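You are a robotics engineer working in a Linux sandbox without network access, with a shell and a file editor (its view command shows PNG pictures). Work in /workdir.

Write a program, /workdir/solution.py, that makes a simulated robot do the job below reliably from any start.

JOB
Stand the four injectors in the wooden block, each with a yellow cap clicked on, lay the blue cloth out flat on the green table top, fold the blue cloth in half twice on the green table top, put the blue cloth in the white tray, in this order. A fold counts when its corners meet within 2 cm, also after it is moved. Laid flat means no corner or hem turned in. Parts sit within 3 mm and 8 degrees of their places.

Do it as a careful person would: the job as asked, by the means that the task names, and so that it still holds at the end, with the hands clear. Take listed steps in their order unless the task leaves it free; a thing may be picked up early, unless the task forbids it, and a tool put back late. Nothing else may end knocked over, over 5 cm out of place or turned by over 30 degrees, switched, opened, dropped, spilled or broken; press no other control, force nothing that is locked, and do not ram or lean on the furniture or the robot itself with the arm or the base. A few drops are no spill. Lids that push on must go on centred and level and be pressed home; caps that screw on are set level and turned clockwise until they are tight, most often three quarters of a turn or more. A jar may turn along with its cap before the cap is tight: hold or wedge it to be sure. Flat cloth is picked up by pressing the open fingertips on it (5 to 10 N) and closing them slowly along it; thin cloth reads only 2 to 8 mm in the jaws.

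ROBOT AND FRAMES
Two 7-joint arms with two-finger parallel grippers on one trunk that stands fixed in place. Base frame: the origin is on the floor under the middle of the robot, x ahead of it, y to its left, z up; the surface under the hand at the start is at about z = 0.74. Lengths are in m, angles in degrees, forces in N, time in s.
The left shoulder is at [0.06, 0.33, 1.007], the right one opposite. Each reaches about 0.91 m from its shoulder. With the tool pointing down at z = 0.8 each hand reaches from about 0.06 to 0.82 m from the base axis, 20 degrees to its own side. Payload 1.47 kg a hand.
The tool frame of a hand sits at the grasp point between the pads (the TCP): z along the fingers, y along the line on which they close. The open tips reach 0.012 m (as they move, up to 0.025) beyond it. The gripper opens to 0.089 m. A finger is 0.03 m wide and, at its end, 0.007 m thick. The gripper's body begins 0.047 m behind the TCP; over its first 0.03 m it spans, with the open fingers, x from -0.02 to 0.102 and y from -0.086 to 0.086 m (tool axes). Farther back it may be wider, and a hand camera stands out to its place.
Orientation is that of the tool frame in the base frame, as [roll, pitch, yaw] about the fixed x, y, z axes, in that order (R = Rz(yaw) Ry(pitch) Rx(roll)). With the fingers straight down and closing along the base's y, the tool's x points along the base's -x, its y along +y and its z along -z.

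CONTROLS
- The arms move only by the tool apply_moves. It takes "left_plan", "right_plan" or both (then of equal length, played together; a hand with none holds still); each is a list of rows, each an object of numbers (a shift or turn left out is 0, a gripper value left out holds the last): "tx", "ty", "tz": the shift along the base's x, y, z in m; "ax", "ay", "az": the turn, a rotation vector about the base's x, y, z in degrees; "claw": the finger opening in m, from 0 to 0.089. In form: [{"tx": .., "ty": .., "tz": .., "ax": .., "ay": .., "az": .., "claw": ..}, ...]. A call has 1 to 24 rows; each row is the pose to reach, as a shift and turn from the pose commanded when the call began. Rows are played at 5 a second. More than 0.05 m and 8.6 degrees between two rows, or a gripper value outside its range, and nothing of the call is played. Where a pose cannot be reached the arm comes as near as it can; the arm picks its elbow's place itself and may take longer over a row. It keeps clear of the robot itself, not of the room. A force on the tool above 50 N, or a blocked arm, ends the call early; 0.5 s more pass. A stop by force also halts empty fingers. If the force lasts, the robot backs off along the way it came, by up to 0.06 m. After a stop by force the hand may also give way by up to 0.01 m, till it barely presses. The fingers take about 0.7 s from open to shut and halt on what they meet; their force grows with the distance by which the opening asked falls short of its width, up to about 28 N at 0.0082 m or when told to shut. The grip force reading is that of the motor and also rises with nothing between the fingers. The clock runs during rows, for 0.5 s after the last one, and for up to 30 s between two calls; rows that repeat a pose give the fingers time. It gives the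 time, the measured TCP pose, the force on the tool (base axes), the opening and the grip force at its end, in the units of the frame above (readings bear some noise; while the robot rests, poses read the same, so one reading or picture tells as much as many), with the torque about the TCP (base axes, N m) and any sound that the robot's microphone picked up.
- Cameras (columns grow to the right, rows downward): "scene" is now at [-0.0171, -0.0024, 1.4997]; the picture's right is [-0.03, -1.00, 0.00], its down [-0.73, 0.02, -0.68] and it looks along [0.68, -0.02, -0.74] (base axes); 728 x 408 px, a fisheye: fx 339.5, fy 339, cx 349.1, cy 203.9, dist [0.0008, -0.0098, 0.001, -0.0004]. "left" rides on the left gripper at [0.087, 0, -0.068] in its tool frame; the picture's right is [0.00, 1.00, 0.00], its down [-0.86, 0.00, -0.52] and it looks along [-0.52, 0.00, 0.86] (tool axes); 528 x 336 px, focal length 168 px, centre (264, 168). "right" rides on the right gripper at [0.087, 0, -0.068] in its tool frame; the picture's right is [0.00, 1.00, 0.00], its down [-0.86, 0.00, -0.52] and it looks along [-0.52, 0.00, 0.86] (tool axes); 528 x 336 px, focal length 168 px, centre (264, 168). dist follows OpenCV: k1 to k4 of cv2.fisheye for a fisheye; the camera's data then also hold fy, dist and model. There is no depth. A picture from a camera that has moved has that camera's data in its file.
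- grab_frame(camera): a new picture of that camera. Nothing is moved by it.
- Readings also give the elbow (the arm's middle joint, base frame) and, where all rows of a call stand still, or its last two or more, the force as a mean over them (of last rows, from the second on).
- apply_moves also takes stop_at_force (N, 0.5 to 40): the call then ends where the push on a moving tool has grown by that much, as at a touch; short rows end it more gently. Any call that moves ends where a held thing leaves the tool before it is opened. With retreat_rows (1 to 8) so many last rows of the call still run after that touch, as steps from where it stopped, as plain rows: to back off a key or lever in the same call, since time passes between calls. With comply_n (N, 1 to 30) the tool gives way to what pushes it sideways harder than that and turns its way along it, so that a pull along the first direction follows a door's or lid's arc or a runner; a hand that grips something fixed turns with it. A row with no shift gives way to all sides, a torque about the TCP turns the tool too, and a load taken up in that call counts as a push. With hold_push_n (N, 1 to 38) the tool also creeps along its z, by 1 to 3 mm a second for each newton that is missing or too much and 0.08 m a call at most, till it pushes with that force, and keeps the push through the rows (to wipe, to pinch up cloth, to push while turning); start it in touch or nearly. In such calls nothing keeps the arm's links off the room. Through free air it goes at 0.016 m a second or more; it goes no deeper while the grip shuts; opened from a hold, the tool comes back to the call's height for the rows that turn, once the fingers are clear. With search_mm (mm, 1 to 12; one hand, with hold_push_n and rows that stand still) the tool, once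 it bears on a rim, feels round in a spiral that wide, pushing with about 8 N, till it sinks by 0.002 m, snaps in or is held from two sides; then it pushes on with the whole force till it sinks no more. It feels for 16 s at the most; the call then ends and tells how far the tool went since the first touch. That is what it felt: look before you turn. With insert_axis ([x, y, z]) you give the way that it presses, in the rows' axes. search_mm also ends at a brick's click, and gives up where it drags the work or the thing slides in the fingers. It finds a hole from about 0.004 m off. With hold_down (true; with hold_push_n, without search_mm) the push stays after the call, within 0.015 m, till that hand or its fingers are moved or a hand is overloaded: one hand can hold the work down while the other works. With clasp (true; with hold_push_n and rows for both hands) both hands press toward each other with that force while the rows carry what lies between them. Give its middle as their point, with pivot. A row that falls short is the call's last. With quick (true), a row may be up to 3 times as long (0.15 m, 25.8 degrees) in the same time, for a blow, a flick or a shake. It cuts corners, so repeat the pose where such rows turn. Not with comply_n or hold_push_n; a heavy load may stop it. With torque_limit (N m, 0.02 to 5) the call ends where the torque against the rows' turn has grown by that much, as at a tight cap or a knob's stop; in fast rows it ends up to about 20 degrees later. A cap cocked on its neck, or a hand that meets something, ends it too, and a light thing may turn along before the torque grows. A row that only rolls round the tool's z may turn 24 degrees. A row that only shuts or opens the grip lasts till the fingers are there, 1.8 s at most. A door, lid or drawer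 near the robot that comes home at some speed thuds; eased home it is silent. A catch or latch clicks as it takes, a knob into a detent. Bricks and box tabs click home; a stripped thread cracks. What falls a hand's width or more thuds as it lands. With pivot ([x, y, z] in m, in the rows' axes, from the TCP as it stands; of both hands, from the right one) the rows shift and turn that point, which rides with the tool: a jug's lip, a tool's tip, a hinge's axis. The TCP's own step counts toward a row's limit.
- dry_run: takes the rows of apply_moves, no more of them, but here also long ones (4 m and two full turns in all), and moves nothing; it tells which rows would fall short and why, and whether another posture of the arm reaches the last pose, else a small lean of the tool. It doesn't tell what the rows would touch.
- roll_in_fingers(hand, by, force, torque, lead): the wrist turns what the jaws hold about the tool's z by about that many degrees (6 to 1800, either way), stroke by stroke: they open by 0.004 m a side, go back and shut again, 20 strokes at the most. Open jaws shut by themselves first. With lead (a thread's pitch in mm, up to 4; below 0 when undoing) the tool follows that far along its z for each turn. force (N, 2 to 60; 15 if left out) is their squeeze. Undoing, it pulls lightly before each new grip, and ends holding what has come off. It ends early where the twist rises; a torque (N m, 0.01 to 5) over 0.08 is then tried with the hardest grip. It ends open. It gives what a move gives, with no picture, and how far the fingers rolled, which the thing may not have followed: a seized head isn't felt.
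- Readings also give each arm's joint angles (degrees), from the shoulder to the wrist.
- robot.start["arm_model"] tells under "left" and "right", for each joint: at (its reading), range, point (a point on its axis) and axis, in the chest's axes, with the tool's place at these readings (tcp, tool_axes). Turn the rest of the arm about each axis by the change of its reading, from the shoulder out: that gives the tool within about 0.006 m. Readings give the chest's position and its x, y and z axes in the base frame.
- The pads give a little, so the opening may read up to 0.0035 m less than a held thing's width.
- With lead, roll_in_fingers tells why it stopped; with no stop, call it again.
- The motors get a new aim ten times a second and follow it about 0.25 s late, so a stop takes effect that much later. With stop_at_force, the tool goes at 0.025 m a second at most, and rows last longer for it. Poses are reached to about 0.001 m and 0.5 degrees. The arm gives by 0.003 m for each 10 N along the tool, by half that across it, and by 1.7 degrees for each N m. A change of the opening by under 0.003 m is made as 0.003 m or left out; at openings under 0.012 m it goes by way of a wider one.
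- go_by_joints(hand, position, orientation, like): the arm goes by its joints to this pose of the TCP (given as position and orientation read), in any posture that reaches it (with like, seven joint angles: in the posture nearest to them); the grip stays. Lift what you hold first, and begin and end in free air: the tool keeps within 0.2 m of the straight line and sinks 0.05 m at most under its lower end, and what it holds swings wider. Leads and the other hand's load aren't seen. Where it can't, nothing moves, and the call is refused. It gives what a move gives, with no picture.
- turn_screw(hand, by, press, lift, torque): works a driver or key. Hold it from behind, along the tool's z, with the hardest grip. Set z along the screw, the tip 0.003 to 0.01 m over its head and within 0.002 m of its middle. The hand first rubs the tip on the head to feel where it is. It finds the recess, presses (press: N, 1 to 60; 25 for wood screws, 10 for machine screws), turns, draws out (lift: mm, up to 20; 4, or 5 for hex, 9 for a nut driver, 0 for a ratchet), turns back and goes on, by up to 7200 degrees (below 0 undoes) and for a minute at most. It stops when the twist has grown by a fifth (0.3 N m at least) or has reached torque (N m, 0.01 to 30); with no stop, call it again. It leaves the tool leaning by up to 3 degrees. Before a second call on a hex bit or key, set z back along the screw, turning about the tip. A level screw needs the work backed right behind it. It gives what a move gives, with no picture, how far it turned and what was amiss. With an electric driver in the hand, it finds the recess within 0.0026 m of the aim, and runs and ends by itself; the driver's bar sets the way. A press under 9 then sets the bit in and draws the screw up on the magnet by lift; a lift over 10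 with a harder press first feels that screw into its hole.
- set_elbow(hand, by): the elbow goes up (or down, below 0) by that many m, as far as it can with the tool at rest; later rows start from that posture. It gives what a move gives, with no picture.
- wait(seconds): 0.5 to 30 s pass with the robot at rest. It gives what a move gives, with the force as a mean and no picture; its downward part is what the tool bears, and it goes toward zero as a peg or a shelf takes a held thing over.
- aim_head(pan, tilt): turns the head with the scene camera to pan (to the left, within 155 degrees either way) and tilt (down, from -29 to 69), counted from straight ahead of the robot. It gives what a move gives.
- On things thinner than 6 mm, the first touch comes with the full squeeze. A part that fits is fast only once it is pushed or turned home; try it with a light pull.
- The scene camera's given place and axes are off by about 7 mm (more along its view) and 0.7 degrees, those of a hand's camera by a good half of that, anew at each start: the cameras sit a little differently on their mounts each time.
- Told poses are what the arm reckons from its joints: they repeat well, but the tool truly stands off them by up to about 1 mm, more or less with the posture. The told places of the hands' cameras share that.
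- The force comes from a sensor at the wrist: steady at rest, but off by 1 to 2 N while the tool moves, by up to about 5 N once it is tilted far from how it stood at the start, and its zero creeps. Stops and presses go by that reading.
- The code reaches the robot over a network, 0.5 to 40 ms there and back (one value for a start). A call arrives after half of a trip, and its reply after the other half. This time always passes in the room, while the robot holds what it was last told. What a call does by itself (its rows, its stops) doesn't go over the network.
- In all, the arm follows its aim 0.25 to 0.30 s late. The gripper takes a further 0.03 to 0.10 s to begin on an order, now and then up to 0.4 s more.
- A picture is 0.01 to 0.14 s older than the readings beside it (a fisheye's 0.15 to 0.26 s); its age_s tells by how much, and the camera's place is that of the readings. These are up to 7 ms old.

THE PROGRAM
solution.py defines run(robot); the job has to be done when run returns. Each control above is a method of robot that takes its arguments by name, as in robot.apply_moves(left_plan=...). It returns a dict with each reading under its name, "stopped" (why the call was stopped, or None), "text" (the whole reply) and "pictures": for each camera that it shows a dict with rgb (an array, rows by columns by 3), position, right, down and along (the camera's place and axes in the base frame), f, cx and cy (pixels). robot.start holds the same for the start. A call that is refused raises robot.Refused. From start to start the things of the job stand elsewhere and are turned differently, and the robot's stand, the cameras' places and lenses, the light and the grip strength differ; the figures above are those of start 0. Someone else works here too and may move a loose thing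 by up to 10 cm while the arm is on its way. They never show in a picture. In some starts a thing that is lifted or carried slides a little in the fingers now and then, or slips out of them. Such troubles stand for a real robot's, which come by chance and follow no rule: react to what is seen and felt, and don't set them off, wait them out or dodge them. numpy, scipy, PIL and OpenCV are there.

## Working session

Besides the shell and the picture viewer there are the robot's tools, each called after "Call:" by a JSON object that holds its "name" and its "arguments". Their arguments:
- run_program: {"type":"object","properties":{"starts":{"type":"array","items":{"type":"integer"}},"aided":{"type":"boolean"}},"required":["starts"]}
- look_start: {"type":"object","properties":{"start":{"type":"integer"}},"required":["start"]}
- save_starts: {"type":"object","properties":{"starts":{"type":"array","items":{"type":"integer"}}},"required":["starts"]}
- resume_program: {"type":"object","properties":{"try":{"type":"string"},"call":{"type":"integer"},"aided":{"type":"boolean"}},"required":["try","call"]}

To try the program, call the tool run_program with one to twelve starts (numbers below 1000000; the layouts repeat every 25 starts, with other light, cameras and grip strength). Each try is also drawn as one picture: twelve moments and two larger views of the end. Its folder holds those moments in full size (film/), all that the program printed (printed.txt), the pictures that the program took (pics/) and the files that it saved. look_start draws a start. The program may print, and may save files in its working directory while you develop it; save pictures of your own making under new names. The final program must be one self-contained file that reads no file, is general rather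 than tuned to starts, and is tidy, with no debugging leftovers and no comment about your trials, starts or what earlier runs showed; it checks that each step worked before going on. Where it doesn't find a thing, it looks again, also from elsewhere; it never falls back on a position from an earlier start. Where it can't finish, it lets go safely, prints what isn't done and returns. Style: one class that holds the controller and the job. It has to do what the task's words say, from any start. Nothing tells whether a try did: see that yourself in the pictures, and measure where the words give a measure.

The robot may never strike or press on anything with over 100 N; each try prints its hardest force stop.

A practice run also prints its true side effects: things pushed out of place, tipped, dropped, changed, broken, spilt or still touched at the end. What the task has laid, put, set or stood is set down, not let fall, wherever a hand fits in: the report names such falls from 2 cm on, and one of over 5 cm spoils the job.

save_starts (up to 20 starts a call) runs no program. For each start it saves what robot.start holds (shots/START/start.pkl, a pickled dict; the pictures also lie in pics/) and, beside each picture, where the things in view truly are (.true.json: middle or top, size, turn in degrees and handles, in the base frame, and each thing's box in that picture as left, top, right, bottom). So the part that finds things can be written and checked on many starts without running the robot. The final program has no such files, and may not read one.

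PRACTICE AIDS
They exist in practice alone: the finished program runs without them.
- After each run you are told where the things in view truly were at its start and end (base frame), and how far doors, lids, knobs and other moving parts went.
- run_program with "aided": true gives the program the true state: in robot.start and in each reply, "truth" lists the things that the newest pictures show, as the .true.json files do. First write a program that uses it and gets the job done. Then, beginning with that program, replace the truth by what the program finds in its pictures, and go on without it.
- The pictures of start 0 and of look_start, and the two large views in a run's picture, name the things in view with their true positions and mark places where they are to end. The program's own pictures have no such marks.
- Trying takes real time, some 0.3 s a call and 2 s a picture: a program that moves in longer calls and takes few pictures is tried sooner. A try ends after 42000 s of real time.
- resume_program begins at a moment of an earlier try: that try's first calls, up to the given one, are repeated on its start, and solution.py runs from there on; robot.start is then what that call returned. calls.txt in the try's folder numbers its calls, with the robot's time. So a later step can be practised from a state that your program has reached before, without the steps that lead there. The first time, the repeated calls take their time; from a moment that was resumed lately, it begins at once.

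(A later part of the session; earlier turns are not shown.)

Call:
{"name": "run_program", "arguments": {"starts": [300,306,311,312,314,251,252,308,303,307], "aided": true}}

```text
start 300: the program ran to its end; ended at 780 s after 362 calls; force stops 0; side effects: none; picture: runs/147_start300/film.png
truly, at the start (base frame, m): tested injector middle [0.479, 0.44, 0.765], turned 80.0 degrees; tested injector middle [0.352, 0.429, 0.765], turned 96.0 degrees; tested injector middle [0.52, 0.402, 0.802], turned -90.0 degrees; tested injector middle [0.52, 0.356, 0.802], turned -90.0 degrees; yellow dust cap middle [0.3, 0.455, 0.759], turned 31.0 degrees; yellow dust cap middle [0.314, 0.287, 0.747], turned -14.0 degrees; yellow dust cap middle [0.359, 0.501, 0.759], turned -96.0 degrees; yellow dust cap middle [0.324, 0.373, 0.759], turned 127.0 degrees; blue cloth middle [0.406, -0.185, 0.763], its own corners [[0.502, -0.134, 0.741], [0.456, -0.232, 0.741], [0.359, -0.194, 0.801], [0.428, -0.095, 0.741]], 21% lying open; green table top top [0.62, 0.24, 0.74], turned -90.0 degrees; cloth tray top [0.719, 0.362, 0.744], turned -97.0 degrees; carrying block middle [0.422, 0.425, 0.777], turned -90.0 degrees; injector board middle [0.43, 0.425, 0.77], turned -90.0 degrees; orange t-shirt middle [0.413, 0.705, 0.783], its own corners (two of the hem, then the upper outer ends) [[0.294, 0.705, 0.749], [0.452, 0.721, 0.745], [0.314, 0.589, 0.756], [0.336, 0.786, 0.749]], the middle of its top edge [0.541, 0.634, 0.746], 14% lying open; laundry tray middle [0.42, 0.697, 0.762], turned -90.0 degrees; red peg middle [0.635, -0.105, 0.746], turned -4.0 degrees
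truly, at the end (base frame, m): tested injector middle [0.479, 0.44, 0.765], turned 80.0 degrees; tested injector middle [0.352, 0.429, 0.765], turned 96.0 degrees; tested injector middle [0.52, 0.402, 0.802], turned -90.0 degrees; tested injector middle [0.52, 0.356, 0.802], turned -90.0 degrees; yellow dust cap middle [0.3, 0.455, 0.759], turned 31.0 degrees; yellow dust cap middle [0.359, 0.501, 0.759], turned -96.0 degrees; blue cloth middle [0.705, 0.361, 0.749], its own corners [[0.617, 0.304, 0.747], [0.612, 0.306, 0.748], [0.612, 0.307, 0.75], [0.616, 0.312, 0.745]], 26% lying open; green table top top [0.62, 0.24, 0.74], turned -90.0 degrees; cloth tray top [0.719, 0.362, 0.744], turned -97.0 degrees; carrying block middle [0.422, 0.425, 0.777], turned -90.0 degrees; injector board middle [0.43, 0.425, 0.77], turned -90.0 degrees; orange t-shirt middle [0.413, 0.705, 0.783], its own corners (two of the hem, then the upper outer ends) [[0.294, 0.705, 0.749], [0.452, 0.721, 0.745], [0.314, 0.589, 0.756], [0.336, 0.786, 0.749]], the middle of its top edge [0.541, 0.634, 0.746], 14% lying open; laundry tray middle [0.42, 0.697, 0.762], turned -90.0 degrees

start 306: the program ran to its end; ended at 1170 s after 524 calls; force stops 0; side effects: none; picture: runs/147_start306/film.png
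truly, at the start (base frame, m): tested injector middle [0.283, 0.281, 0.765], turned 1.0 degrees; tested injector middle [0.47, 0.298, 0.802], turned -90.0 degrees; tested injector middle [0.431, 0.302, 0.765], turned -82.0 degrees; tested injector middle [0.29, 0.184, 0.764], turned 123.0 degrees; yellow dust cap middle [0.312, 0.333, 0.759], turned 59.0 degrees; yellow dust cap middle [0.48, 0.165, 0.747], turned -55.0 degrees; yellow dust cap middle [0.237, 0.203, 0.748], turned -90.0 degrees; yellow dust cap middle [0.251, 0.369, 0.759], turned -62.0 degrees; blue cloth middle [0.339, -0.38, 0.757], its own corners [[0.454, -0.371, 0.745], [0.395, -0.428, 0.741], [0.295, -0.393, 0.741], [0.236, -0.297, 0.741]], 29% lying open; green table top top [0.57, 0.09, 0.74], turned -90.0 degrees; cloth tray top [0.658, 0.263, 0.744], turned -88.0 degrees; carrying block middle [0.372, 0.275, 0.777], turned -90.0 degrees; red peg middle [0.585, -0.255, 0.746], turned -4.0 degrees; injector board middle [0.38, 0.275, 0.77], turned -90.0 degrees; yellow peg middle [0.585, -0.305, 0.746], turned 5.0 degrees; peg tin middle [0.695, -0.275, 0.755], turned 0.0 degrees
truly, at the end (base frame, m): tested injector middle [0.283, 0.281, 0.765], turned 1.0 degrees; tested injector middle [0.47, 0.298, 0.802], turned -90.0 degrees; tested injector middle [0.431, 0.302, 0.765], turned -82.0 degrees; tested injector middle [0.29, 0.184, 0.764], turned 123.0 degrees; yellow dust cap middle [0.312, 0.333, 0.759], turned 59.0 degrees; yellow dust cap middle [0.48, 0.165, 0.747], turned -55.0 degrees; yellow dust cap middle [0.237, 0.203, 0.748], turned -90.0 degrees; yellow dust cap middle [0.251, 0.369, 0.759], turned -62.0 degrees; blue cloth middle [0.647, 0.261, 0.751], its own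 corners [[0.58, 0.182, 0.745], [0.566, 0.186, 0.745], [0.563, 0.187, 0.745], [0.601, 0.188, 0.745]], 26% lying open; green table top top [0.57, 0.09, 0.74], turned -90.0 degrees; cloth tray top [0.658, 0.263, 0.744], turned -88.0 degrees; orange t-shirt middle [0.363, 0.555, 0.783], its own corners (two of the hem, then the upper outer ends) [[0.244, 0.555, 0.749], [0.402, 0.571, 0.745], [0.264, 0.439, 0.756], [0.286, 0.636, 0.749]], the middle of its top edge [0.491, 0.484, 0.746], 14% lying open; laundry tray middle [0.37, 0.547, 0.762], turned -90.0 degrees; carrying block middle [0.372, 0.275, 0.777], turned -90.0 degrees; injector board middle [0.38, 0.275, 0.77], turned -90.0 degrees; yellow peg middle [0.585, -0.305, 0.746], turned 5.0 degrees

start 311: the program ran to its end; ended at 974 s after 464 calls; force stops 0; side effects: none; picture: runs/147_start311/film.png
truly, at the start (base frame, m): tested injector middle [0.677, 0.341, 0.752], turned 91.0 degrees; tested injector middle [0.67, 0.248, 0.802], turned -90.0 degrees; tested injector middle [0.67, 0.202, 0.802], turned -90.0 degrees; tested injector middle [0.67, 0.156, 0.802], turned -90.0 degrees; yellow dust cap middle [0.447, 0.177, 0.759], turned 176.0 degrees; yellow dust cap middle [0.49, 0.166, 0.759], turned 89.0 degrees; yellow dust cap middle [0.461, 0.332, 0.748], turned -179.0 degrees; blue cloth middle [0.591, -0.407, 0.761], its own corners [[0.66, -0.324, 0.754], [0.65, -0.444, 0.741], [0.528, -0.422, 0.741], [0.621, -0.36, 0.777]], 20% lying open; green table top top [0.77, 0.04, 0.74], turned -90.0 degrees; cloth tray top [0.87, 0.183, 0.744], turned -102.0 degrees; carrying block middle [0.572, 0.225, 0.777], turned -90.0 degrees; injector board middle [0.58, 0.225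, 0.77], turned -90.0 degrees; orange t-shirt middle [0.563, 0.509, 0.783], its own corners (two of the hem, then the upper outer ends) [[0.444, 0.508, 0.749], [0.601, 0.526, 0.745], [0.467, 0.391, 0.757], [0.484, 0.589, 0.749]], the middle of its top edge [0.692, 0.44, 0.746], 14% lying open; laundry tray middle [0.57, 0.501, 0.762], turned -89.0 degrees
truly, at the end (base frame, m): tested injector middle [0.677, 0.341, 0.752], turned 91.0 degrees; tested injector middle [0.67, 0.248, 0.802], turned -90.0 degrees; tested injector middle [0.67, 0.202, 0.802], turned -90.0 degrees; tested injector middle [0.67, 0.156, 0.802], turned -90.0 degrees; yellow dust cap middle [0.49, 0.166, 0.759], turned 89.0 degrees; yellow dust cap middle [0.623, 0.268, 0.759], turned -112.0 degrees; yellow dust cap middle [0.461, 0.332, 0.748], turned -179.0 degrees; blue cloth middle [0.856, 0.179, 0.75], its own corners [[0.774, 0.115, 0.747], [0.778, 0.129, 0.745], [0.777, 0.115, 0.745], [0.774, 0.118, 0.746]], 24% lying open; green table top top [0.77, 0.04, 0.74], turned -90.0 degrees; cloth tray top [0.87, 0.183, 0.744], turned -102.0 degrees; orange t-shirt middle [0.563, 0.509, 0.783], its own corners (two of the hem, then the upper outer ends) [[0.444, 0.508, 0.749], [0.601, 0.526, 0.745], [0.467, 0.391, 0.757], [0.484, 0.589, 0.749]], the middle of its top edge [0.692, 0.44, 0.746], 14% lying open; laundry tray middle [0.57, 0.501, 0.762], turned -89.0 degrees; carrying block middle [0.572, 0.225, 0.777], turned -90.0 degrees

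start 312: the program ran to its end; ended at 698 s after 337 calls; force stops 0; side effects: none; picture: runs/147_start312/film.png
truly, at the start (base frame, m): tested injector middle [0.52, 0.394, 0.802], turned -90.0 degrees; tested injector middle [0.481, 0.396, 0.764], turned -161.0 degrees; tested injector middle [0.461, 0.345, 0.764], turned 0.0 degrees; tested injector middle [0.479, 0.264, 0.781], turned -53.0 degrees; yellow dust cap middle [0.346, 0.268, 0.759], turned -115.0 degrees; yellow dust cap middle [0.331, 0.433, 0.748], turned 0.0 degrees; yellow dust cap middle [0.31, 0.193, 0.747], turned -105.0 degrees; yellow dust cap middle [0.372, 0.409, 0.759], turned -101.0 degrees; blue cloth middle [0.448, -0.339, 0.76], its own corners [[0.555, -0.309, 0.747], [0.512, -0.403, 0.741], [0.357, -0.345, 0.741], [0.446, -0.255, 0.748]], 24% lying open; green table top top [0.62, 0.14, 0.74], turned -90.0 degrees; cloth tray top [0.723, 0.309, 0.744], turned -85.0 degrees; carrying block middle [0.418, 0.325, 0.777], turned -91.0 degrees; red peg middle [0.635, -0.205, 0.746], turned -4.0 degrees; yellow peg middle [0.635, -0.255, 0.746], turned 5.0 degrees; injector board middle [0.43, 0.325, 0.77], turned -90.0 degrees; peg tin middle [0.745, -0.225, 0.755], turned 0.0 degrees
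truly, at the end (base frame, m): tested injector middle [0.52, 0.394, 0.802], turned -90.0 degrees; tested injector middle [0.481, 0.396, 0.764], turned -161.0 degrees; tested injector middle [0.461, 0.345, 0.764], turned 0.0 degrees; tested injector middle [0.479, 0.264, 0.781], turned -53.0 degrees; yellow dust cap middle [0.346, 0.268, 0.759], turned -115.0 degrees; yellow dust cap middle [0.31, 0.193, 0.747], turned -105.0 degrees; blue cloth middle [0.709, 0.304, 0.749], its own corners [[0.634, 0.23, 0.745], [0.637, 0.23, 0.746], [0.639, 0.227, 0.747], [0.64, 0.228, 0.75]], 24% lying open; green table top top [0.62, 0.14, 0.74], turned -90.0 degrees; cloth tray top [0.723, 0.309, 0.744], turned -85.0 degrees; carrying block middle [0.418, 0.325, 0.777], turned -91.0 degrees; orange t-shirt middle [0.413, 0.605, 0.783], its own corners (two of the hem, then the upper outer ends) [[0.294, 0.605, 0.749], [0.452, 0.621, 0.745], [0.314, 0.49, 0.756], [0.335, 0.686, 0.749]], the middle of its top edge [0.541, 0.534, 0.746], 14% lying open; injector board middle [0.43, 0.325, 0.77], turned -90.0 degrees; laundry tray middle [0.42, 0.597, 0.762], turned -90.0 degrees

start 314: the program ran to its end; ended at 719 s after 342 calls; force stops 0; side effects: none; picture: runs/147_start314/film.png
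truly, at the start (base frame, m): tested injector middle [0.57, 0.344, 0.802], turned -90.0 degrees; tested injector middle [0.398, 0.389, 0.753], turned -93.0 degrees; tested injector middle [0.539, 0.275, 0.764], turned 29.0 degrees; tested injector middle [0.541, 0.331, 0.764], turned -121.0 degrees; yellow dust cap middle [0.396, 0.32, 0.759], turned -52.0 degrees; yellow dust cap middle [0.352, 0.303, 0.759], turned -93.0 degrees; yellow dust cap middle [0.385, 0.252, 0.759], turned -90.0 degrees; blue cloth middle [0.466, -0.377, 0.759], its own corners [[0.584, -0.356, 0.76], [0.52, -0.441, 0.741], [0.421, -0.38, 0.741], [0.467, -0.29, 0.756]], 25% lying open; green table top top [0.67, 0.09, 0.74], turned -90.0 degrees; cloth tray top [0.77, 0.208, 0.744], turned -103.0 degrees; carrying block middle [0.469, 0.275, 0.777], turned -90.0 degrees; injector board middle [0.48, 0.275, 0.77], turned -90.0 degrees; orange t-shirt middle [0.463, 0.556, 0.783], its own corners (two of the hem, then the upper outer ends) [[0.344, 0.556, 0.749], [0.502, 0.572, 0.745], [0.364, 0.44, 0.756], [0.386, 0.637, 0.749]], the middle of its top edge [0.591, 0.484, 0.746], 14% lying open; laundry tray middle [0.47, 0.548, 0.762], turned -90.0 degrees; red peg middle [0.685, -0.255, 0.746], turned -4.0 degrees; white tray middle [0.77, 0.208, 0.751], turned -103.0 degrees
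truly, at the end (base frame, m): tested injector middle [0.57, 0.344, 0.802], turned -90.0 degrees; tested injector middle [0.398, 0.389, 0.753], turned -93.0 degrees; tested injector middle [0.539, 0.275, 0.764], turned 29.0 degrees; tested injector middle [0.541, 0.331, 0.764], turned -121.0 degrees; yellow dust cap middle [0.396, 0.32, 0.759], turned -52.0 degrees; yellow dust cap middle [0.352, 0.303, 0.759], turned -93.0 degrees; yellow dust cap middle [0.588, 0.251, 0.759], turned -157.0 degrees; blue cloth middle [0.748, 0.194, 0.749], its own corners [[0.657, 0.139, 0.747], [0.655, 0.141, 0.748], [0.655, 0.146, 0.749], [0.659, 0.139, 0.745]], 26% lying open; green table top top [0.67, 0.09, 0.74], turned -90.0 degrees; cloth tray top [0.77, 0.208, 0.744], turned -103.0 degrees; orange t-shirt middle [0.463, 0.556, 0.783], its own corners (two of the hem, then the upper outer ends) [[0.344, 0.556, 0.749], [0.502, 0.572, 0.745], [0.364, 0.44, 0.756], [0.386, 0.637, 0.749]], the middle of its top edge [0.591, 0.484, 0.746], 14% lying open; laundry tray middle [0.47, 0.548, 0.762], turned -90.0 degrees; carrying block middle [0.469, 0.275, 0.777], turned -90.0 degrees; injector board middle [0.48, 0.275, 0.77], turned -90.0 degrees

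start 251: the program ran to its end; ended at 590 s after 296 calls; force stops 0; side effects: none; picture: runs/147_start251/film.png
truly, at the start (base frame, m): tested injector middle [0.57, 0.344, 0.802], turned -90.0 degrees; tested injector middle [0.57, 0.298, 0.802], turned -90.0 degrees; tested injector middle [0.57, 0.252, 0.802], turned -90.0 degrees; tested injector middle [0.57, 0.206, 0.802], turned -90.0 degrees; yellow dust cap middle [0.528, 0.278, 0.759], turned -95.0 degrees; yellow dust cap middle [0.529, 0.33, 0.759], turned 143.0 degrees; yellow dust cap middle [0.407, 0.355, 0.759], turned 63.0 degrees; blue cloth middle [0.413, -0.366, 0.757], its own corners [[0.519, -0.292, 0.741], [0.479, -0.402, 0.741], [0.343, -0.378, 0.741], [0.331, -0.284, 0.741]], 29% lying open; green table top top [0.67, 0.09, 0.74], turned -90.0 degrees; cloth tray top [0.74, 0.275, 0.744], turned -90.0 degrees; carrying block middle [0.472, 0.275, 0.777], turned -90.0 degrees; injector board middle [0.48, 0.275, 0.77], turned -90.0 degrees; orange t-shirt middle [0.463, 0.555, 0.783], its own corners (two of the hem, then the upper outer ends) [[0.344, 0.555, 0.749], [0.502, 0.571, 0.745], [0.364, 0.44, 0.756], [0.385, 0.636, 0.749]], the middle of its top edge [0.591, 0.484, 0.746], 14% lying open; laundry tray middle [0.47, 0.547, 0.762], turned -90.0 degrees
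truly, at the end (base frame, m): tested injector middle [0.57, 0.344, 0.802], turned -90.0 degrees; tested injector middle [0.57, 0.298, 0.802], turned -90.0 degrees; tested injector middle [0.57, 0.252, 0.802], turned -90.0 degrees; tested injector middle [0.57, 0.206, 0.802], turned -90.0 degrees; yellow dust cap middle [0.524, 0.373, 0.759], turned 161.0 degrees; yellow dust cap middle [0.407, 0.355, 0.759], turned 63.0 degrees; blue cloth middle [0.725, 0.253, 0.749], its own corners [[0.656, 0.165, 0.745], [0.655, 0.179, 0.747], [0.654, 0.179, 0.749], [0.655, 0.186, 0.745]], 26% lying open; green table top top [0.67, 0.09, 0.74], turned -90.0 degrees; cloth tray top [0.74, 0.275, 0.744], turned -90.0 degrees; orange t-shirt middle [0.463, 0.555, 0.783], its own corners (two of the hem, then the upper outer ends) [[0.344, 0.555, 0.749], [0.502, 0.571, 0.745], [0.364, 0.44, 0.756], [0.385, 0.636, 0.749]], the middle of its top edge [0.591, 0.484, 0.746], 14% lying open; laundry tray middle [0.47, 0.547, 0.762], turned -90.0 degrees; carrying block middle [0.472, 0.275, 0.777], turned -90.0 degrees; injector board middle [0.48, 0.275, 0.77], turned -90.0 degrees

start 252: the program ran to its end; ended at 961 s after 441 calls; force stops 0; side effects: none; picture: runs/147_start252/film.png
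truly, at the start (base frame, m): tested injector middle [0.52, 0.394, 0.802], turned -90.0 degrees; tested injector middle [0.48, 0.324, 0.765], turned 97.0 degrees; tested injector middle [0.52, 0.302, 0.802], turned -90.0 degrees; tested injector middle [0.521, 0.179, 0.753], turned -173.0 degrees; yellow dust cap middle [0.368, 0.358, 0.759], turned 149.0 degrees; yellow dust cap middle [0.357, 0.415, 0.759], turned 63.0 degrees; yellow dust cap middle [0.311, 0.294, 0.759], turned 176.0 degrees; yellow dust cap middle [0.323, 0.23, 0.759], turned -57.0 degrees; blue cloth middle [0.406, -0.314, 0.758], its own corners [[0.52, -0.283, 0.758], [0.465, -0.36, 0.741], [0.354, -0.352, 0.741], [0.396, -0.221, 0.742]], 25% lying open; green table top top [0.62, 0.14, 0.74], turned -90.0 degrees; cloth tray top [0.728, 0.295, 0.744], turned -103.0 degrees; carrying block middle [0.422, 0.325, 0.777], turned -90.0 degrees; injector board middle [0.43, 0.325, 0.77], turned -90.0 degrees; orange t-shirt middle [0.413, 0.605, 0.783], its own corners (two of the hem, then the upper outer ends) [[0.294, 0.605, 0.749], [0.452, 0.621, 0.745], [0.314, 0.49, 0.756], [0.335, 0.686, 0.749]], the middle of its top edge [0.541, 0.534, 0.746], 14% lying open; red peg middle [0.635, -0.205, 0.746], turned -4.0 degrees; laundry tray middle [0.42, 0.597, 0.762], turned -90.0 degrees
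truly, at the end (base frame, m): tested injector middle [0.52, 0.394, 0.802], turned -90.0 degrees; tested injector middle [0.48, 0.324, 0.765], turned 97.0 degrees; tested injector middle [0.52, 0.302, 0.802], turned -90.0 degrees; tested injector middle [0.524, 0.181, 0.752], turned -125.0 degrees; blue cloth middle [0.714, 0.281, 0.749], its own corners [[0.614, 0.234, 0.745], [0.616, 0.232, 0.746], [0.62, 0.23, 0.749], [0.648, 0.225, 0.756]], 26% lying open; green table top top [0.62, 0.14, 0.74], turned -90.0 degrees; cloth tray top [0.728, 0.295, 0.744], turned -103.0 degrees; carrying block middle [0.422, 0.325, 0.777], turned -90.0 degrees; orange t-shirt middle [0.413, 0.605, 0.783], its own corners (two of the hem, then the upper outer ends) [[0.294, 0.605, 0.749], [0.452, 0.621, 0.745], [0.314, 0.49, 0.756], [0.335, 0.686, 0.749]], the middle of its top edge [0.541, 0.534, 0.746], 14% lying open; injector board middle [0.43, 0.325, 0.77], turned -90.0 degrees; laundry tray middle [0.42, 0.597, 0.762], turned -90.0 degrees

start 308: the program ran to its end; ended at 1257 s after 552 calls; force stops 0; side effects: none; picture: runs/147_start308/film.png
truly, at the start (base frame, m): tested injector middle [0.498, 0.36, 0.765], turned 11.0 degrees; tested injector middle [0.67, 0.348, 0.802], turned -90.0 degrees; tested injector middle [0.67, 0.302, 0.802], turned -90.0 degrees; tested injector middle [0.67, 0.256, 0.802], turned -90.0 degrees; yellow dust cap middle [0.45, 0.322, 0.759], turned -179.0 degrees; yellow dust cap middle [0.485, 0.238, 0.759], turned 19.0 degrees; yellow dust cap middle [0.436, 0.252, 0.747], turned -178.0 degrees; blue cloth middle [0.559, -0.36, 0.761], its own corners [[0.61, -0.28, 0.741], [0.6, -0.404, 0.741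], [0.508, -0.378, 0.741], [0.596, -0.277, 0.748]], 20% lying open; green table top top [0.77, 0.14, 0.74], turned -90.0 degrees; cloth tray top [0.84, 0.325, 0.744], turned -90.0 degrees; carrying block middle [0.572, 0.325, 0.777], turned -90.0 degrees; injector board middle [0.58, 0.325, 0.77], turned -90.0 degrees
truly, at the end (base frame, m): tested injector middle [0.498, 0.36, 0.765], turned 11.0 degrees; tested injector middle [0.67, 0.348, 0.802], turned -90.0 degrees; tested injector middle [0.67, 0.302, 0.802], turned -90.0 degrees; tested injector middle [0.67, 0.256, 0.802], turned -90.0 degrees; yellow dust cap middle [0.623, 0.33, 0.759], turned 81.0 degrees; yellow dust cap middle [0.45, 0.322, 0.759], turned -179.0 degrees; yellow dust cap middle [0.485, 0.238, 0.759], turned 19.0 degrees; yellow dust cap middle [0.436, 0.252, 0.747], turned -178.0 degrees; blue cloth middle [0.815, 0.296, 0.75], its own corners [[0.729, 0.227, 0.747], [0.734, 0.228, 0.749], [0.727, 0.267, 0.76], [0.733, 0.227, 0.745]], 26% lying open; green table top top [0.77, 0.14, 0.74], turned -90.0 degrees; cloth tray top [0.84, 0.325, 0.744], turned -90.0 degrees; carrying block middle [0.572, 0.325, 0.777], turned -90.0 degrees; orange t-shirt middle [0.563, 0.605, 0.783], its own corners (two of the hem, then the upper outer ends) [[0.444, 0.605, 0.749], [0.602, 0.621, 0.745], [0.464, 0.49, 0.756], [0.485, 0.686, 0.749]], the middle of its top edge [0.691, 0.534, 0.746], 14% lying open; laundry tray middle [0.57, 0.597, 0.762], turned -90.0 degrees; injector board middle [0.58, 0.325, 0.77], turned -90.0 degrees

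start 303: the program ran to its end; ended at 880 s after 408 calls; force stops 0; side effects: none; picture: runs/147_start303/film.png
truly, at the start (base frame, m): tested injector middle [0.525, 0.381, 0.784], turned -92.0 degrees; tested injector middle [0.354, 0.3, 0.765], turned 85.0 degrees; tested injector middle [0.52, 0.252, 0.802], turned -90.0 degrees; tested injector middle [0.478, 0.138, 0.753], turned -114.0 degrees; yellow dust cap middle [0.311, 0.306, 0.759], turned 75.0 degrees; yellow dust cap middle [0.28, 0.247, 0.749], turned 88.0 degrees; yellow dust cap middle [0.285, 0.384, 0.748], turned 47.0 degrees; yellow dust cap middle [0.306, 0.201, 0.759], turned -95.0 degrees; blue cloth middle [0.438, -0.408, 0.759], its own corners [[0.553, -0.39, 0.76], [0.475, -0.46, 0.741], [0.375, -0.437, 0.741], [0.451, -0.324, 0.744]], 23% lying open; green table top top [0.62, 0.09, 0.74], turned -90.0 degrees; cloth tray top [0.695, 0.215, 0.744], turned -92.0 degrees; carrying block middle [0.422, 0.275, 0.777], turned -90.0 degrees; red peg middle [0.635, -0.255, 0.746], turned -4.0 degrees; yellow peg middle [0.635, -0.305, 0.746], turned 5.0 degrees; injector board middle [0.43, 0.275, 0.77], turned -90.0 degrees; peg tin middle [0.745, -0.275, 0.755], turned 0.0 degrees
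truly, at the end (base frame, m): tested injector middle [0.525, 0.381, 0.784], turned -92.0 degrees; tested injector middle [0.354, 0.3, 0.765], turned 85.0 degrees; tested injector middle [0.52, 0.252, 0.802], turned -90.0 degrees; tested injector middle [0.48, 0.14, 0.753], turned -83.0 degrees; yellow dust cap middle [0.311, 0.306, 0.759], turned 75.0 degrees; yellow dust cap middle [0.28, 0.247, 0.749], turned 88.0 degrees; yellow dust cap middle [0.306, 0.201, 0.759], turned -95.0 degrees; blue cloth middle [0.682, 0.212, 0.75], its own corners [[0.6, 0.14, 0.752], [0.613, 0.155, 0.745], [0.606, 0.14, 0.745], [0.601, 0.14, 0.748]], 24% lying open; green table top top [0.62, 0.09, 0.74], turned -90.0 degrees; cloth tray top [0.695, 0.215, 0.744], turned -92.0 degrees; orange t-shirt middle [0.412, 0.557, 0.783], its own corners (two of the hem, then the upper outer ends) [[0.294, 0.556, 0.749], [0.451, 0.573, 0.745], [0.315, 0.44, 0.756], [0.335, 0.637, 0.749]], the middle of its top edge [0.541, 0.486, 0.746], 14% lying open; laundry tray middle [0.42, 0.548, 0.762], turned -90.0 degrees; carrying block middle [0.422, 0.275, 0.777], turned -90.0 degrees; injector board middle [0.43, 0.275, 0.77], turned -90.0 degrees

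start 307: the program ran to its end; ended at 756 s after 361 calls; force stops 0; side effects: none; picture: runs/147_start307/film.png
truly, at the start (base frame, m): tested injector middle [0.526, 0.408, 0.764], turned 25.0 degrees; tested injector middle [0.57, 0.348, 0.802], turned -90.0 degrees; tested injector middle [0.57, 0.302, 0.802], turned -90.0 degrees; tested injector middle [0.57, 0.256, 0.802], turned -90.0 degrees; yellow dust cap middle [0.361, 0.404, 0.759], turned 56.0 degrees; yellow dust cap middle [0.417, 0.417, 0.759], turned -14.0 degrees; yellow dust cap middle [0.423, 0.34, 0.759], turned 6.0 degrees; yellow dust cap middle [0.529, 0.365, 0.759], turned -113.0 degrees; blue cloth middle [0.448, -0.348, 0.76], its own corners [[0.546, -0.312, 0.741], [0.493, -0.415, 0.741], [0.369, -0.354, 0.741], [0.491, -0.298, 0.786]], 24% lying open; green table top top [0.67, 0.14, 0.74], turned -90.0 degrees; cloth tray top [0.778, 0.266, 0.744], turned -104.0 degrees; carrying block middle [0.472, 0.325, 0.777], turned -90.0 degrees; injector board middle [0.48, 0.325, 0.77], turned -90.0 degrees; red peg middle [0.685, -0.205, 0.746], turned -4.0 degrees; orange t-shirt middle [0.463, 0.606, 0.783], its own corners (two of the hem, then the upper outer ends) [[0.344, 0.606, 0.749], [0.502, 0.622, 0.745], [0.364, 0.49, 0.756], [0.385, 0.687, 0.749]], the middle of its top edge [0.591, 0.534, 0.746], 14% lying open; yellow peg middle [0.685, -0.255, 0.746], turned 5.0 degrees
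truly, at the end (base frame, m): tested injector middle [0.526, 0.408, 0.764], turned 25.0 degrees; tested injector middle [0.57, 0.348, 0.802], turned -90.0 degrees; tested injector middle [0.57, 0.302, 0.802], turned -90.0 degrees; tested injector middle [0.57, 0.256, 0.802], turned -90.0 degrees; yellow dust cap middle [0.361, 0.404, 0.759], turned 56.0 degrees; yellow dust cap middle [0.417, 0.417, 0.759], turned -14.0 degrees; yellow dust cap middle [0.423, 0.34, 0.759], turned 6.0 degrees; yellow dust cap middle [0.529, 0.365, 0.759], turned -113.0 degrees; blue cloth middle [0.766, 0.265, 0.751], its own corners [[0.672, 0.22, 0.747], [0.675, 0.217, 0.75], [0.674, 0.216, 0.752], [0.675, 0.222, 0.745]], 24% lying open; green table top top [0.67, 0.14, 0.74], turned -90.0 degrees; cloth tray top [0.778, 0.266, 0.744], turned -104.0 degrees; carrying block middle [0.472, 0.325, 0.777], turned -90.0 degrees; orange t-shirt middle [0.463, 0.606, 0.783], its own corners (two of the hem, then the upper outer ends) [[0.344, 0.606, 0.749], [0.502, 0.622, 0.745], [0.364, 0.49, 0.756], [0.385, 0.687, 0.749]], the middle of its top edge [0.591, 0.534, 0.746], 14% lying open; injector board middle [0.48, 0.325, 0.77], turned -90.0 degrees; laundry tray middle [0.47, 0.598, 0.762], turned -90.0 degrees
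```

```bash
cd /workdir && ./h.sh 147
```

```text
251 
  #164 m1 7  0 op 83.5 w 3.5 asym 6.9 rest 214 S21(15,12)(12,10)(12,13) m2 17 S22(14,13)(12,11)(12,14) m2 14 w0.0112 | TRAY sp23 S22(1,22)(3,17)(2,18) m 14 | TRAY sp9 S21(-1,21)(-1,14)(-2,14) m 16 DONE 296
252 
  #310 m1 9  0 op 78.8 w 3.5 asym 1.8 rest 196 S46(-2,-12)(1,-15)(26,-35) m2 9 S44(-3,-11)(1,-14)(25,-35) m2 8 w0.0094 | TRAY sp19 S37(2,-1)(7,-3)(35,-1) m 7 | TRAY sp20 S37(2,-2)(6,-4)(34,-9) m 10 DONE 441
300 
  #243 m1 6  0 op 83.1 w 10.2 asym -0.1 rest 213  1 op 89.0 w 3.5 asym -1.8 rest 202 S13(-4,-12)(-7,-7)(-6,-2) m2 8 w0.0102 | TRAY sp17 S9(1,-8)(-3,-5)(-3,-1) m 10 | TRAY sp18 S8(1,-8)(-4,-6)(-4,-5) m 10 DONE 362
303 
  #300 m1 7  0 op 87.7 w 4.8 asym -7.2 rest 191 S19(-14,-5)(-18,-3)(-17,3) m2 8 w0.0065 | TRAY sp24 S21(-7,-16)(-12,-15)(-13,-15) m 20 | TRAY sp24 S21(-7,-15)(-12,-15)(-13,-15) m 18 DONE 408
306 
  #402 m1 7  0 op 85.4 w 4.1 asym -8.5 rest 196  1 op 82.9 w 4.1 asym -5.0 rest 198 S39(-7,13)(23,-7)(-8,17) m2 10 w0.0092 | TRAY sp21 S38(-14,4)(-17,6)(21,6) m 14 | TRAY sp21 S38(-14,4)(-17,5)(21,6) m 12 DONE 524
307 
  #255 m1 7  0 op 89.0 w 3.6 asym -2.9 rest 201 S10(-5,-4)(-3,-8)(-2,-6) m2 5 w0.0068 | TRAY sp28 S8(-3,-1)(0,-4)(0,-3) m 29 | TRAY sp26 S9(-3,-2)(0,-5)(-1,-6) m 22 DONE 361
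308 
  #458 m1 8  0 op 88.8 w 4.4 asym -0.1 rest 205 S16(-9,-4)(-7,-4)(-4,-1) m2 9 w0.0116 | TRAY sp3 S43(-4,0)(1,1)(-6,40) m 19 | TRAY sp3 S43(-4,0)(1,1)(-6,40) m 19 DONE 552
311 
  #289 m1 6  0 op 87.6 w 12.2 asym 4.2 rest 216  1 op 89.0 w 12.2 asym 6.6 rest 219  2 op 89.0 w 12.2 asym 9.1 rest 220  3 op 89.0 w 12.2 asym 8.7 rest 222  5 op 84.6 w 3.2 asym -5.2 rest 198 S21(-16,-10)(-20,-7)(-19,-3) m2 6 w0.007 | TRAY sp30 S16(-4,-16)(-7,-12)(-6,-8) m 14 | TRAY sp30 S15(-1,-14)(-4,-11)(-4,-14) m 11 DONE 464
312 
  #232 m1 6  0 op 89.0 w 3.9 asym -1.6 rest 198 S14(-1,-10)(-2,-14)(0,-10) m2 7 S13(0,-10)(-2,-13)(-2,-12) m2 6 w0.007 | TRAY sp26 S8(3,0)(5,-3)(6,-2) m 35 DONE 337
314 
  #235 m1 6  0 op 82.9 w 4.8 asym -4.4 rest 194 S12(-6,-9)(-9,-6)(-6,-1) m2 7 w0.0107 | TRAY sp20 S19(-3,0)(-5,1)(-2,18) m 8 | TRAY sp20 S9(-2,0)(-4,2)(-4,7) m 12 DONE 342
```

```bash
cd /workdir; ls; wc -l dev/[0-9]*.py; cat dev/15_folding.py
```

```text
__pycache__
b.sh
cl.sh
cm.sh
data
dev
dev_old
f2.sh
f3.sh
fo.sh
g.sh
h.sh
km.sh
last.sh
lg.sh
lg2.sh
mm.sh
p2.sh
pc.sh
pics
pv.sh
pw.sh
q.sh
q.txt
runs
shots
sm.sh
solution.py
sp.sh
start0
tab.py
v.sh
x.sh
y.sh
z.sh
   103 dev/00_head.py
   119 dev/02_pictures.py
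   100 dev/03_shapes.py
   348 dev/04_finding.py
   131 dev/05_planning.py
   109 dev/06_cloth.py
   228 dev/10_motion.py
   167 dev/11_looking.py
   166 dev/12_handling.py
   237 dev/13_injectors.py
   313 dev/14_cloth.py
   235 dev/15_folding.py
  2256 total

    # ------------------------------------------------------------------ folding the cloth

    def first_fold(self, cloth):
        """Lift the cloth by the middles of two sides and draw it down doubled, with the crease ahead."""
        end = self.spot + [0.015, 0, 0]
        left, right = (edge_of(cloth, 1) + edge_of(cloth, -1)) / 2
        along = unit(right - left)
        self.facing, headings = dict.fromkeys(HANDS, 0), dict.fromkeys(HANDS, -90)
        if self.pinch({"left": (left + along * 0.018, bearing(along)), "right": (right - along * 0.018, bearing(along))}):
            half = apart(*map(self.tips, HANDS)) / 2
            self.lift(HANDS, UP * 0.08)
            brink = -inside_by(self.scene.edges, end)
            path = [(brink - 0.03, 0.19), (brink - 0.03, 0.1), (-0.1, 0.065), (-0.04, 0.025), (0, 0.011)]
            if self.carry({hand: [end + [x, SIDE[hand] * half, z] for x, z in path] for hand in HANDS}, headings, 0.025, -22):
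                self.let_go(*HANDS, opening=0.022)
        self.release()

    def measure_strip(self, spot, across):
        """Look at the doubled cloth from close above a spot; give its middle and its length along the line through that spot."""
        view, line = self.view("left"), np.linspace(0.07, 0.19, 240)[:, None] * across
        starts = at(spot, self.scene.table + 0.003) + np.linspace(-0.02, 0.02, 9)[:, None, None] * np.cross(across, UP)
        left, right = (0.07 + 0.12 * (sample(view.maps["cloth"], project(view, starts + line * side)) > 0.5).mean() for side in (1, -1))
        return spot + across * (left - right) / 2, left + right

    def straddle(self, spot, across, opening, above=0.0):
        """Bring the left fingertips to both sides of a spot, just above the cloth or higher; tell whether they got there."""
        place, axes = self.pinch_pose("left", spot + across * 0.0007, bearing(across) - 90, opening, [0])[1]
        return self.move("left", place + UP * above, axes, claw=opening, step=0.012)

    def gather(self, spot, across, opening, goal, ahead=0.0):
        """Push up a ridge at a spot or ahead of it, lift it a little if the fingers shut, and go back up above the spot."""
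        station = spot + np.cross(across, UP) * ahead
        if self.straddle(station, across, opening, 0.06) and self.straddle(station, across, opening):
            self.slide_fingers(["left"], 9, goal)
            if goal:
                self.straddle(station, across, goal + 0.006, 0.006)
            else:
                self.shift("left", UP * 0.036, step=0.01)
                self.grip("left", 0.03)
                self.straddle(station, across, 0.05, 0.076)
        self.straddle(spot, across, OPEN, 0.064)

    def take_middle(self, spot, across):
        """Gather the middle of the doubled cloth into a loop taller than the pads, and grip its neck.

        A low ridge is made first and pinched sharp at its far end, so that even a limp cloth rises evenly.
        """
        place, axes = self.pinch_pose("left", spot, bearing(across) - 90, OPEN, [0])[1]
        if not self.travel("left", (place + UP * 0.06, axes), OPEN):
            return False
        for ridge in (0.04, 0.028), (0.054, 0.0, 0.07):
            spot = self.measure_strip(spot, across)[0]
            self.gather(spot, across, *ridge)
        for step in range(7):
            spot, length = self.measure_strip(spot, across)
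            opening = min(length - 0.205, OPEN)
            if length > 0.302:
                self.gather(spot, across, min(length - 0.242, OPEN), 0.038)
                continue
            if opening < 0.04 or not self.straddle(spot, across, opening):
                break
            self.slide_fingers(["left"], 9)
            self.shift("left", UP * 0.04, step=0.01)
            middle, rest = self.measure_strip(self.tips("left"), across)
            uneven = max(2 * apart(middle, self.tips("left")), rest - 0.208)
            if DEBUG: print('  #%d loop' % self.n, step, 'op %.1f w %.1f asym %.1f rest %.0f' % (opening * 1000, self.width("left") * 1000, 2000 * (middle - self.tips("left")) @ across, rest * 1000))
            if 0.003 < self.width("left") < 0.0095 and uneven < 0.008 + 0.002 * step:
                return True
            self.shift("left", -UP * 0.035, step=0.01)
            self.slide_fingers(["left"], 9, opening)
            self.straddle(spot, across, OPEN, 0.006)
            self.straddle(spot, across, OPEN, 0.06)
        return False

    def lay_aslant(self):
        """Draw the cloth that hangs from the left hand down aslant over the table's edge, which combs out its corners."""
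        start = self.spot - [inside_by(self.scene.edges, self.spot) + 0.012, 0, 0]
        shape = (0, 0.145, 0), (0, 0.109, 0), (0.068, 0.083, 22), (0.106, 0.058, 36), (0.144, 0.022, 45), (0.174, 0.01, 45), (0.25, 0.009, 45)
        paths = [[self.leaning("left", start + [0, side, z] + heading(45) * ahead, trailing(-45, -roll), TIP, 40) for ahead, z, roll in shape]
                 for side in (-0.14, -0.16, -0.12, -0.18, -0.1, -0.2)]
        self.follow({"left": min(paths, key=lambda path: max(self.awkwardness("left", [path[0], path[-1]], 0.0), 1.5))}, step=0.022)

    def second_fold(self, cloth):
        """Lift the doubled cloth by its middle and lay it down doubled again."""
        corners, ends = edge_of(cloth, -1), edge_of(cloth, 1)
        self.park("right")
        if self.take_middle(0.57 * corners.mean(axis=0) + 0.43 * ends.mean(axis=0), unit(corners[0] - corners[1] + ends[0] - ends[1])):
            self.lift(["left"], UP * 0.11)
            if self.has_cloth("left"):
                self.lay_aslant()
        self.release()

    def fold_twice(self, cloth):
        """Fold the flat cloth and measure it after each fold; give the cloth as it then lies."""
        self.first_fold(cloth)
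        cloth = self.see_cloth()
        if DEBUG: print('  mis1 %.4f' % misfold(cloth, (CLOTH / 2, CLOTH)))
        if misfold(cloth, (CLOTH / 2, CLOTH)) < 0.02:
            self.second_fold(cloth)
            cloth = self.see_cloth()
            if DEBUG: print('  mis2 %.4f' % misfold(cloth, (CLOTH / 2, CLOTH / 2)))
        if is_folded(cloth, 0.026) and not is_flush(cloth):
            self.park("right")
            self.even_corners(cloth)
            self.park("left")
            cloth = self.see_cloth()
            if DEBUG: print('  mis2 %.4f' % misfold(cloth, (CLOTH / 2, CLOTH / 2)))
        return cloth

    # ------------------------------------------------------------------ the tray

    def see_tray(self, cloth):
        """Look at the tray and at the cloth anew with the left hand's camera."""
        tray = self.scene.boxes["tray"]
        targets = tray.top + lattice((-0.14, 0, 0.14), (-0.14, 0, 0.14), [0])
        views = [self.watch("left", tray.top + [-0.15, side, 0.3], targets, attitude(0, -30)) for side in (0.05, -0.1)]
        self.follow_box(views, "tray", 0.12)
        return self.scene.boxes["tray"], self.see_cloth("left", (find_cloth(views, self.scene) or cloth).middle)

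    def way_into_tray(self):
        """The points that lead over the tray's right rim, none farther out than need be, and the pitch that reaches the last."""
        tray = self.scene.boxes["tray"]
        points = [at(tray.top, self.scene.table) + tray.turn @ [-0.021, y, z] for y, z in ((-0.19, 0.04), (-0.13, 0.05), (-0.03, 0.05), (0.02, 0.016))]
        shoulder = self.chest + self.models["left"].point[0]
        reach = max(apart(points[-1], shoulder), 0.72)
        points = [point - heading(self.azimuth("left", point)) * max(apart(point, shoulder) - reach, 0) for point in points]
        for pitch in range(0, -40, -3):
            axes = attitude(tray.yaw, pitch)
            if within_reach(self.posture("left", points[-1] - TIP * axes[:, 2], axes), 45):
                break
        return points, pitch

    def draw_in(self, crease, outward):
        """Pinch up all layers beside the crease, draw the cloth over the tray's rim and spread it out inside."""
        tray, opening, (points, pitch) = self.scene.boxes["tray"], 0.068, self.way_into_tray()
        spot = crease + outward * (0.004 - opening / 2) + np.cross(UP, outward) * 0.011
        if self.pinch({"left": (spot, bearing(outward) - 90, range(pitch, -45, -6))}, opening, tries=1, widths=(0.0035, 0.02), still=-outward):
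            axes = spin(UP * np.radians(tray.yaw + 90 - bearing(outward))) @ self.axes("left")
            ahead = [point for point in points[:-1] if (point - spot) @ tray.turn[:, 1] > 0.03] + points[-1:]
            self.follow({"left": [self.position("left") + outward * 0.025 + UP * 0.005,
                                  *(self.leaning("left", point, axes, TIP, 30) for point in ahead)]}, step=0.018)
            if self.has_cloth("left") and apart(self.tips("left"), points[-1]) < 0.02:
                self.slide_fingers(["left"], 6, opening + 0.006, -tray.turn[:, 1])
            self.let_go("left", opening=max(self.width("left"), 0.03))

    def even_corners(self, cloth):
        """Handling draws the top layer back: pin the lower layers at their rim with one fingertip, and push it there with the other."""
        outward, options = crease_of(cloth)[1], []
        ahead, opening = np.cross(outward, UP), 0.035
        for inset in (0.017, 0.027, 0.037):
            start = min(cloth.corners, key=lambda corner: corner @ (outward + ahead)) + ahead * inset + outward * 0.05
            spot = start + outward * (0.006 + opening / 2 - extent(cloth, start, -outward))
            cost, pose = self.pinch_pose("left", spot, bearing(ahead), opening)
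            options.append((cost + 50 * inset, pose))
        cost, (place, axes) = min(options, key=lambda option: option[0])
        rolled = spin(ahead * np.radians(6)) @ axes
        above = place + TIP * (axes - rolled)[:, 2] + UP * 0.012
        if cost < 5 and self.come_down({"left": (above, rolled)}, opening):
            for rise in (0.0, 0.045):
                self.bear_down(["left"], 6)
                self.slide_fingers(["left"], 6, 0.022, -outward)
                self.move("left", at(self.position("left"), above[2]), step=0.01)
                self.move("left", above + UP * rise, claw=opening, step=0.01)
                if DEBUG: self.cl('nudge', 'left')

    def put_in_tray(self, cloth):
        """Bring the folded cloth into the tray, taking it anew where it slips; tell whether it lies there folded."""
        self.park("right")
        evened = False
        for _ in range(9):
            tray, cloth = self.see_tray(cloth)
            crease, outward = crease_of(cloth)
            spare = (tray.half - np.abs((cloth.outline - tray.top) @ tray.turn))[:, :2].min(axis=1)
            over = (tray.half - np.abs((crease - tray.top) @ tray.turn))[:2].min()
            if DEBUG: print('  tray spare %.3f %.3f over %.3f mis %.4f' % (spare.min(), spare.max(), over, misfold(cloth, (CLOTH / 2, CLOTH / 2))), tray.top, tray.yaw)
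            inside = spare.min() > (-0.003 if evened else 0.003)
            if not is_folded(cloth, 0.03 if inside else 0.045):
                return False
            if inside and evened:
                return is_folded(cloth, 0.021) and is_flush(cloth)
            evened = inside
            if inside:
                self.even_corners(cloth)
            elif -0.025 < over < 0.075:
                start, (first, *_, last) = crease - outward * 0.125, self.way_into_tray()[0]
                self.drag({"left": (start, start + unit(at(first - last, 0)) * (0.05 + over))})
            else:
                self.draw_in(crease, outward)
        return False

    def put_away_cloth(self):
        """Spread, fold and put away the cloth, beginning anew where a fold comes out askew."""
        self.scene.heaps = []
        self.park("left")
        self.choose_spot()
        folded = False
        for _ in range(10):
            self.steps_done = 1
            cloth = self.spread_cloth(folded)
            self.steps_done = 2
            cloth = self.fold_twice(cloth)
            if is_folded(cloth, 0.0135) and is_flush(cloth, 0.0015):
                self.steps_done = 3
                if self.put_in_tray(cloth):
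                    return
                self.park("left")
            folded = cloth.share < 0.7
        raise Trouble("the blue cloth does not stay folded with its corners together")

    # ------------------------------------------------------------------ the job

    def withdraw(self):
        """Set down what a hand still holds, put back what was slid aside, and take both hands clear."""
        for hand in HANDS:
            if 0.0008 < self.width(hand) < 0.027:
                self.move(hand, at(self.position(hand), self.scene.table + 0.03), step=0.005, stop_at_force=4)
                self.let_go(hand, opening=0.036)
        self.slide_back()
        self.part_arms()

    def do(self):
        try:
            self.set_up()
            self.stand_injectors()
            self.put_away_cloth()
            print("Done: " + "; ".join(STEPS) + ".")
        except Exception as trouble:
            if DEBUG: import traceback; print(traceback.format_exc())
            print(f"Stopped, as {trouble}. Not done: " + "; ".join(STEPS[self.steps_done:]) + ".")
        self.withdraw()


def run(robot):
    Job(robot).do()
```

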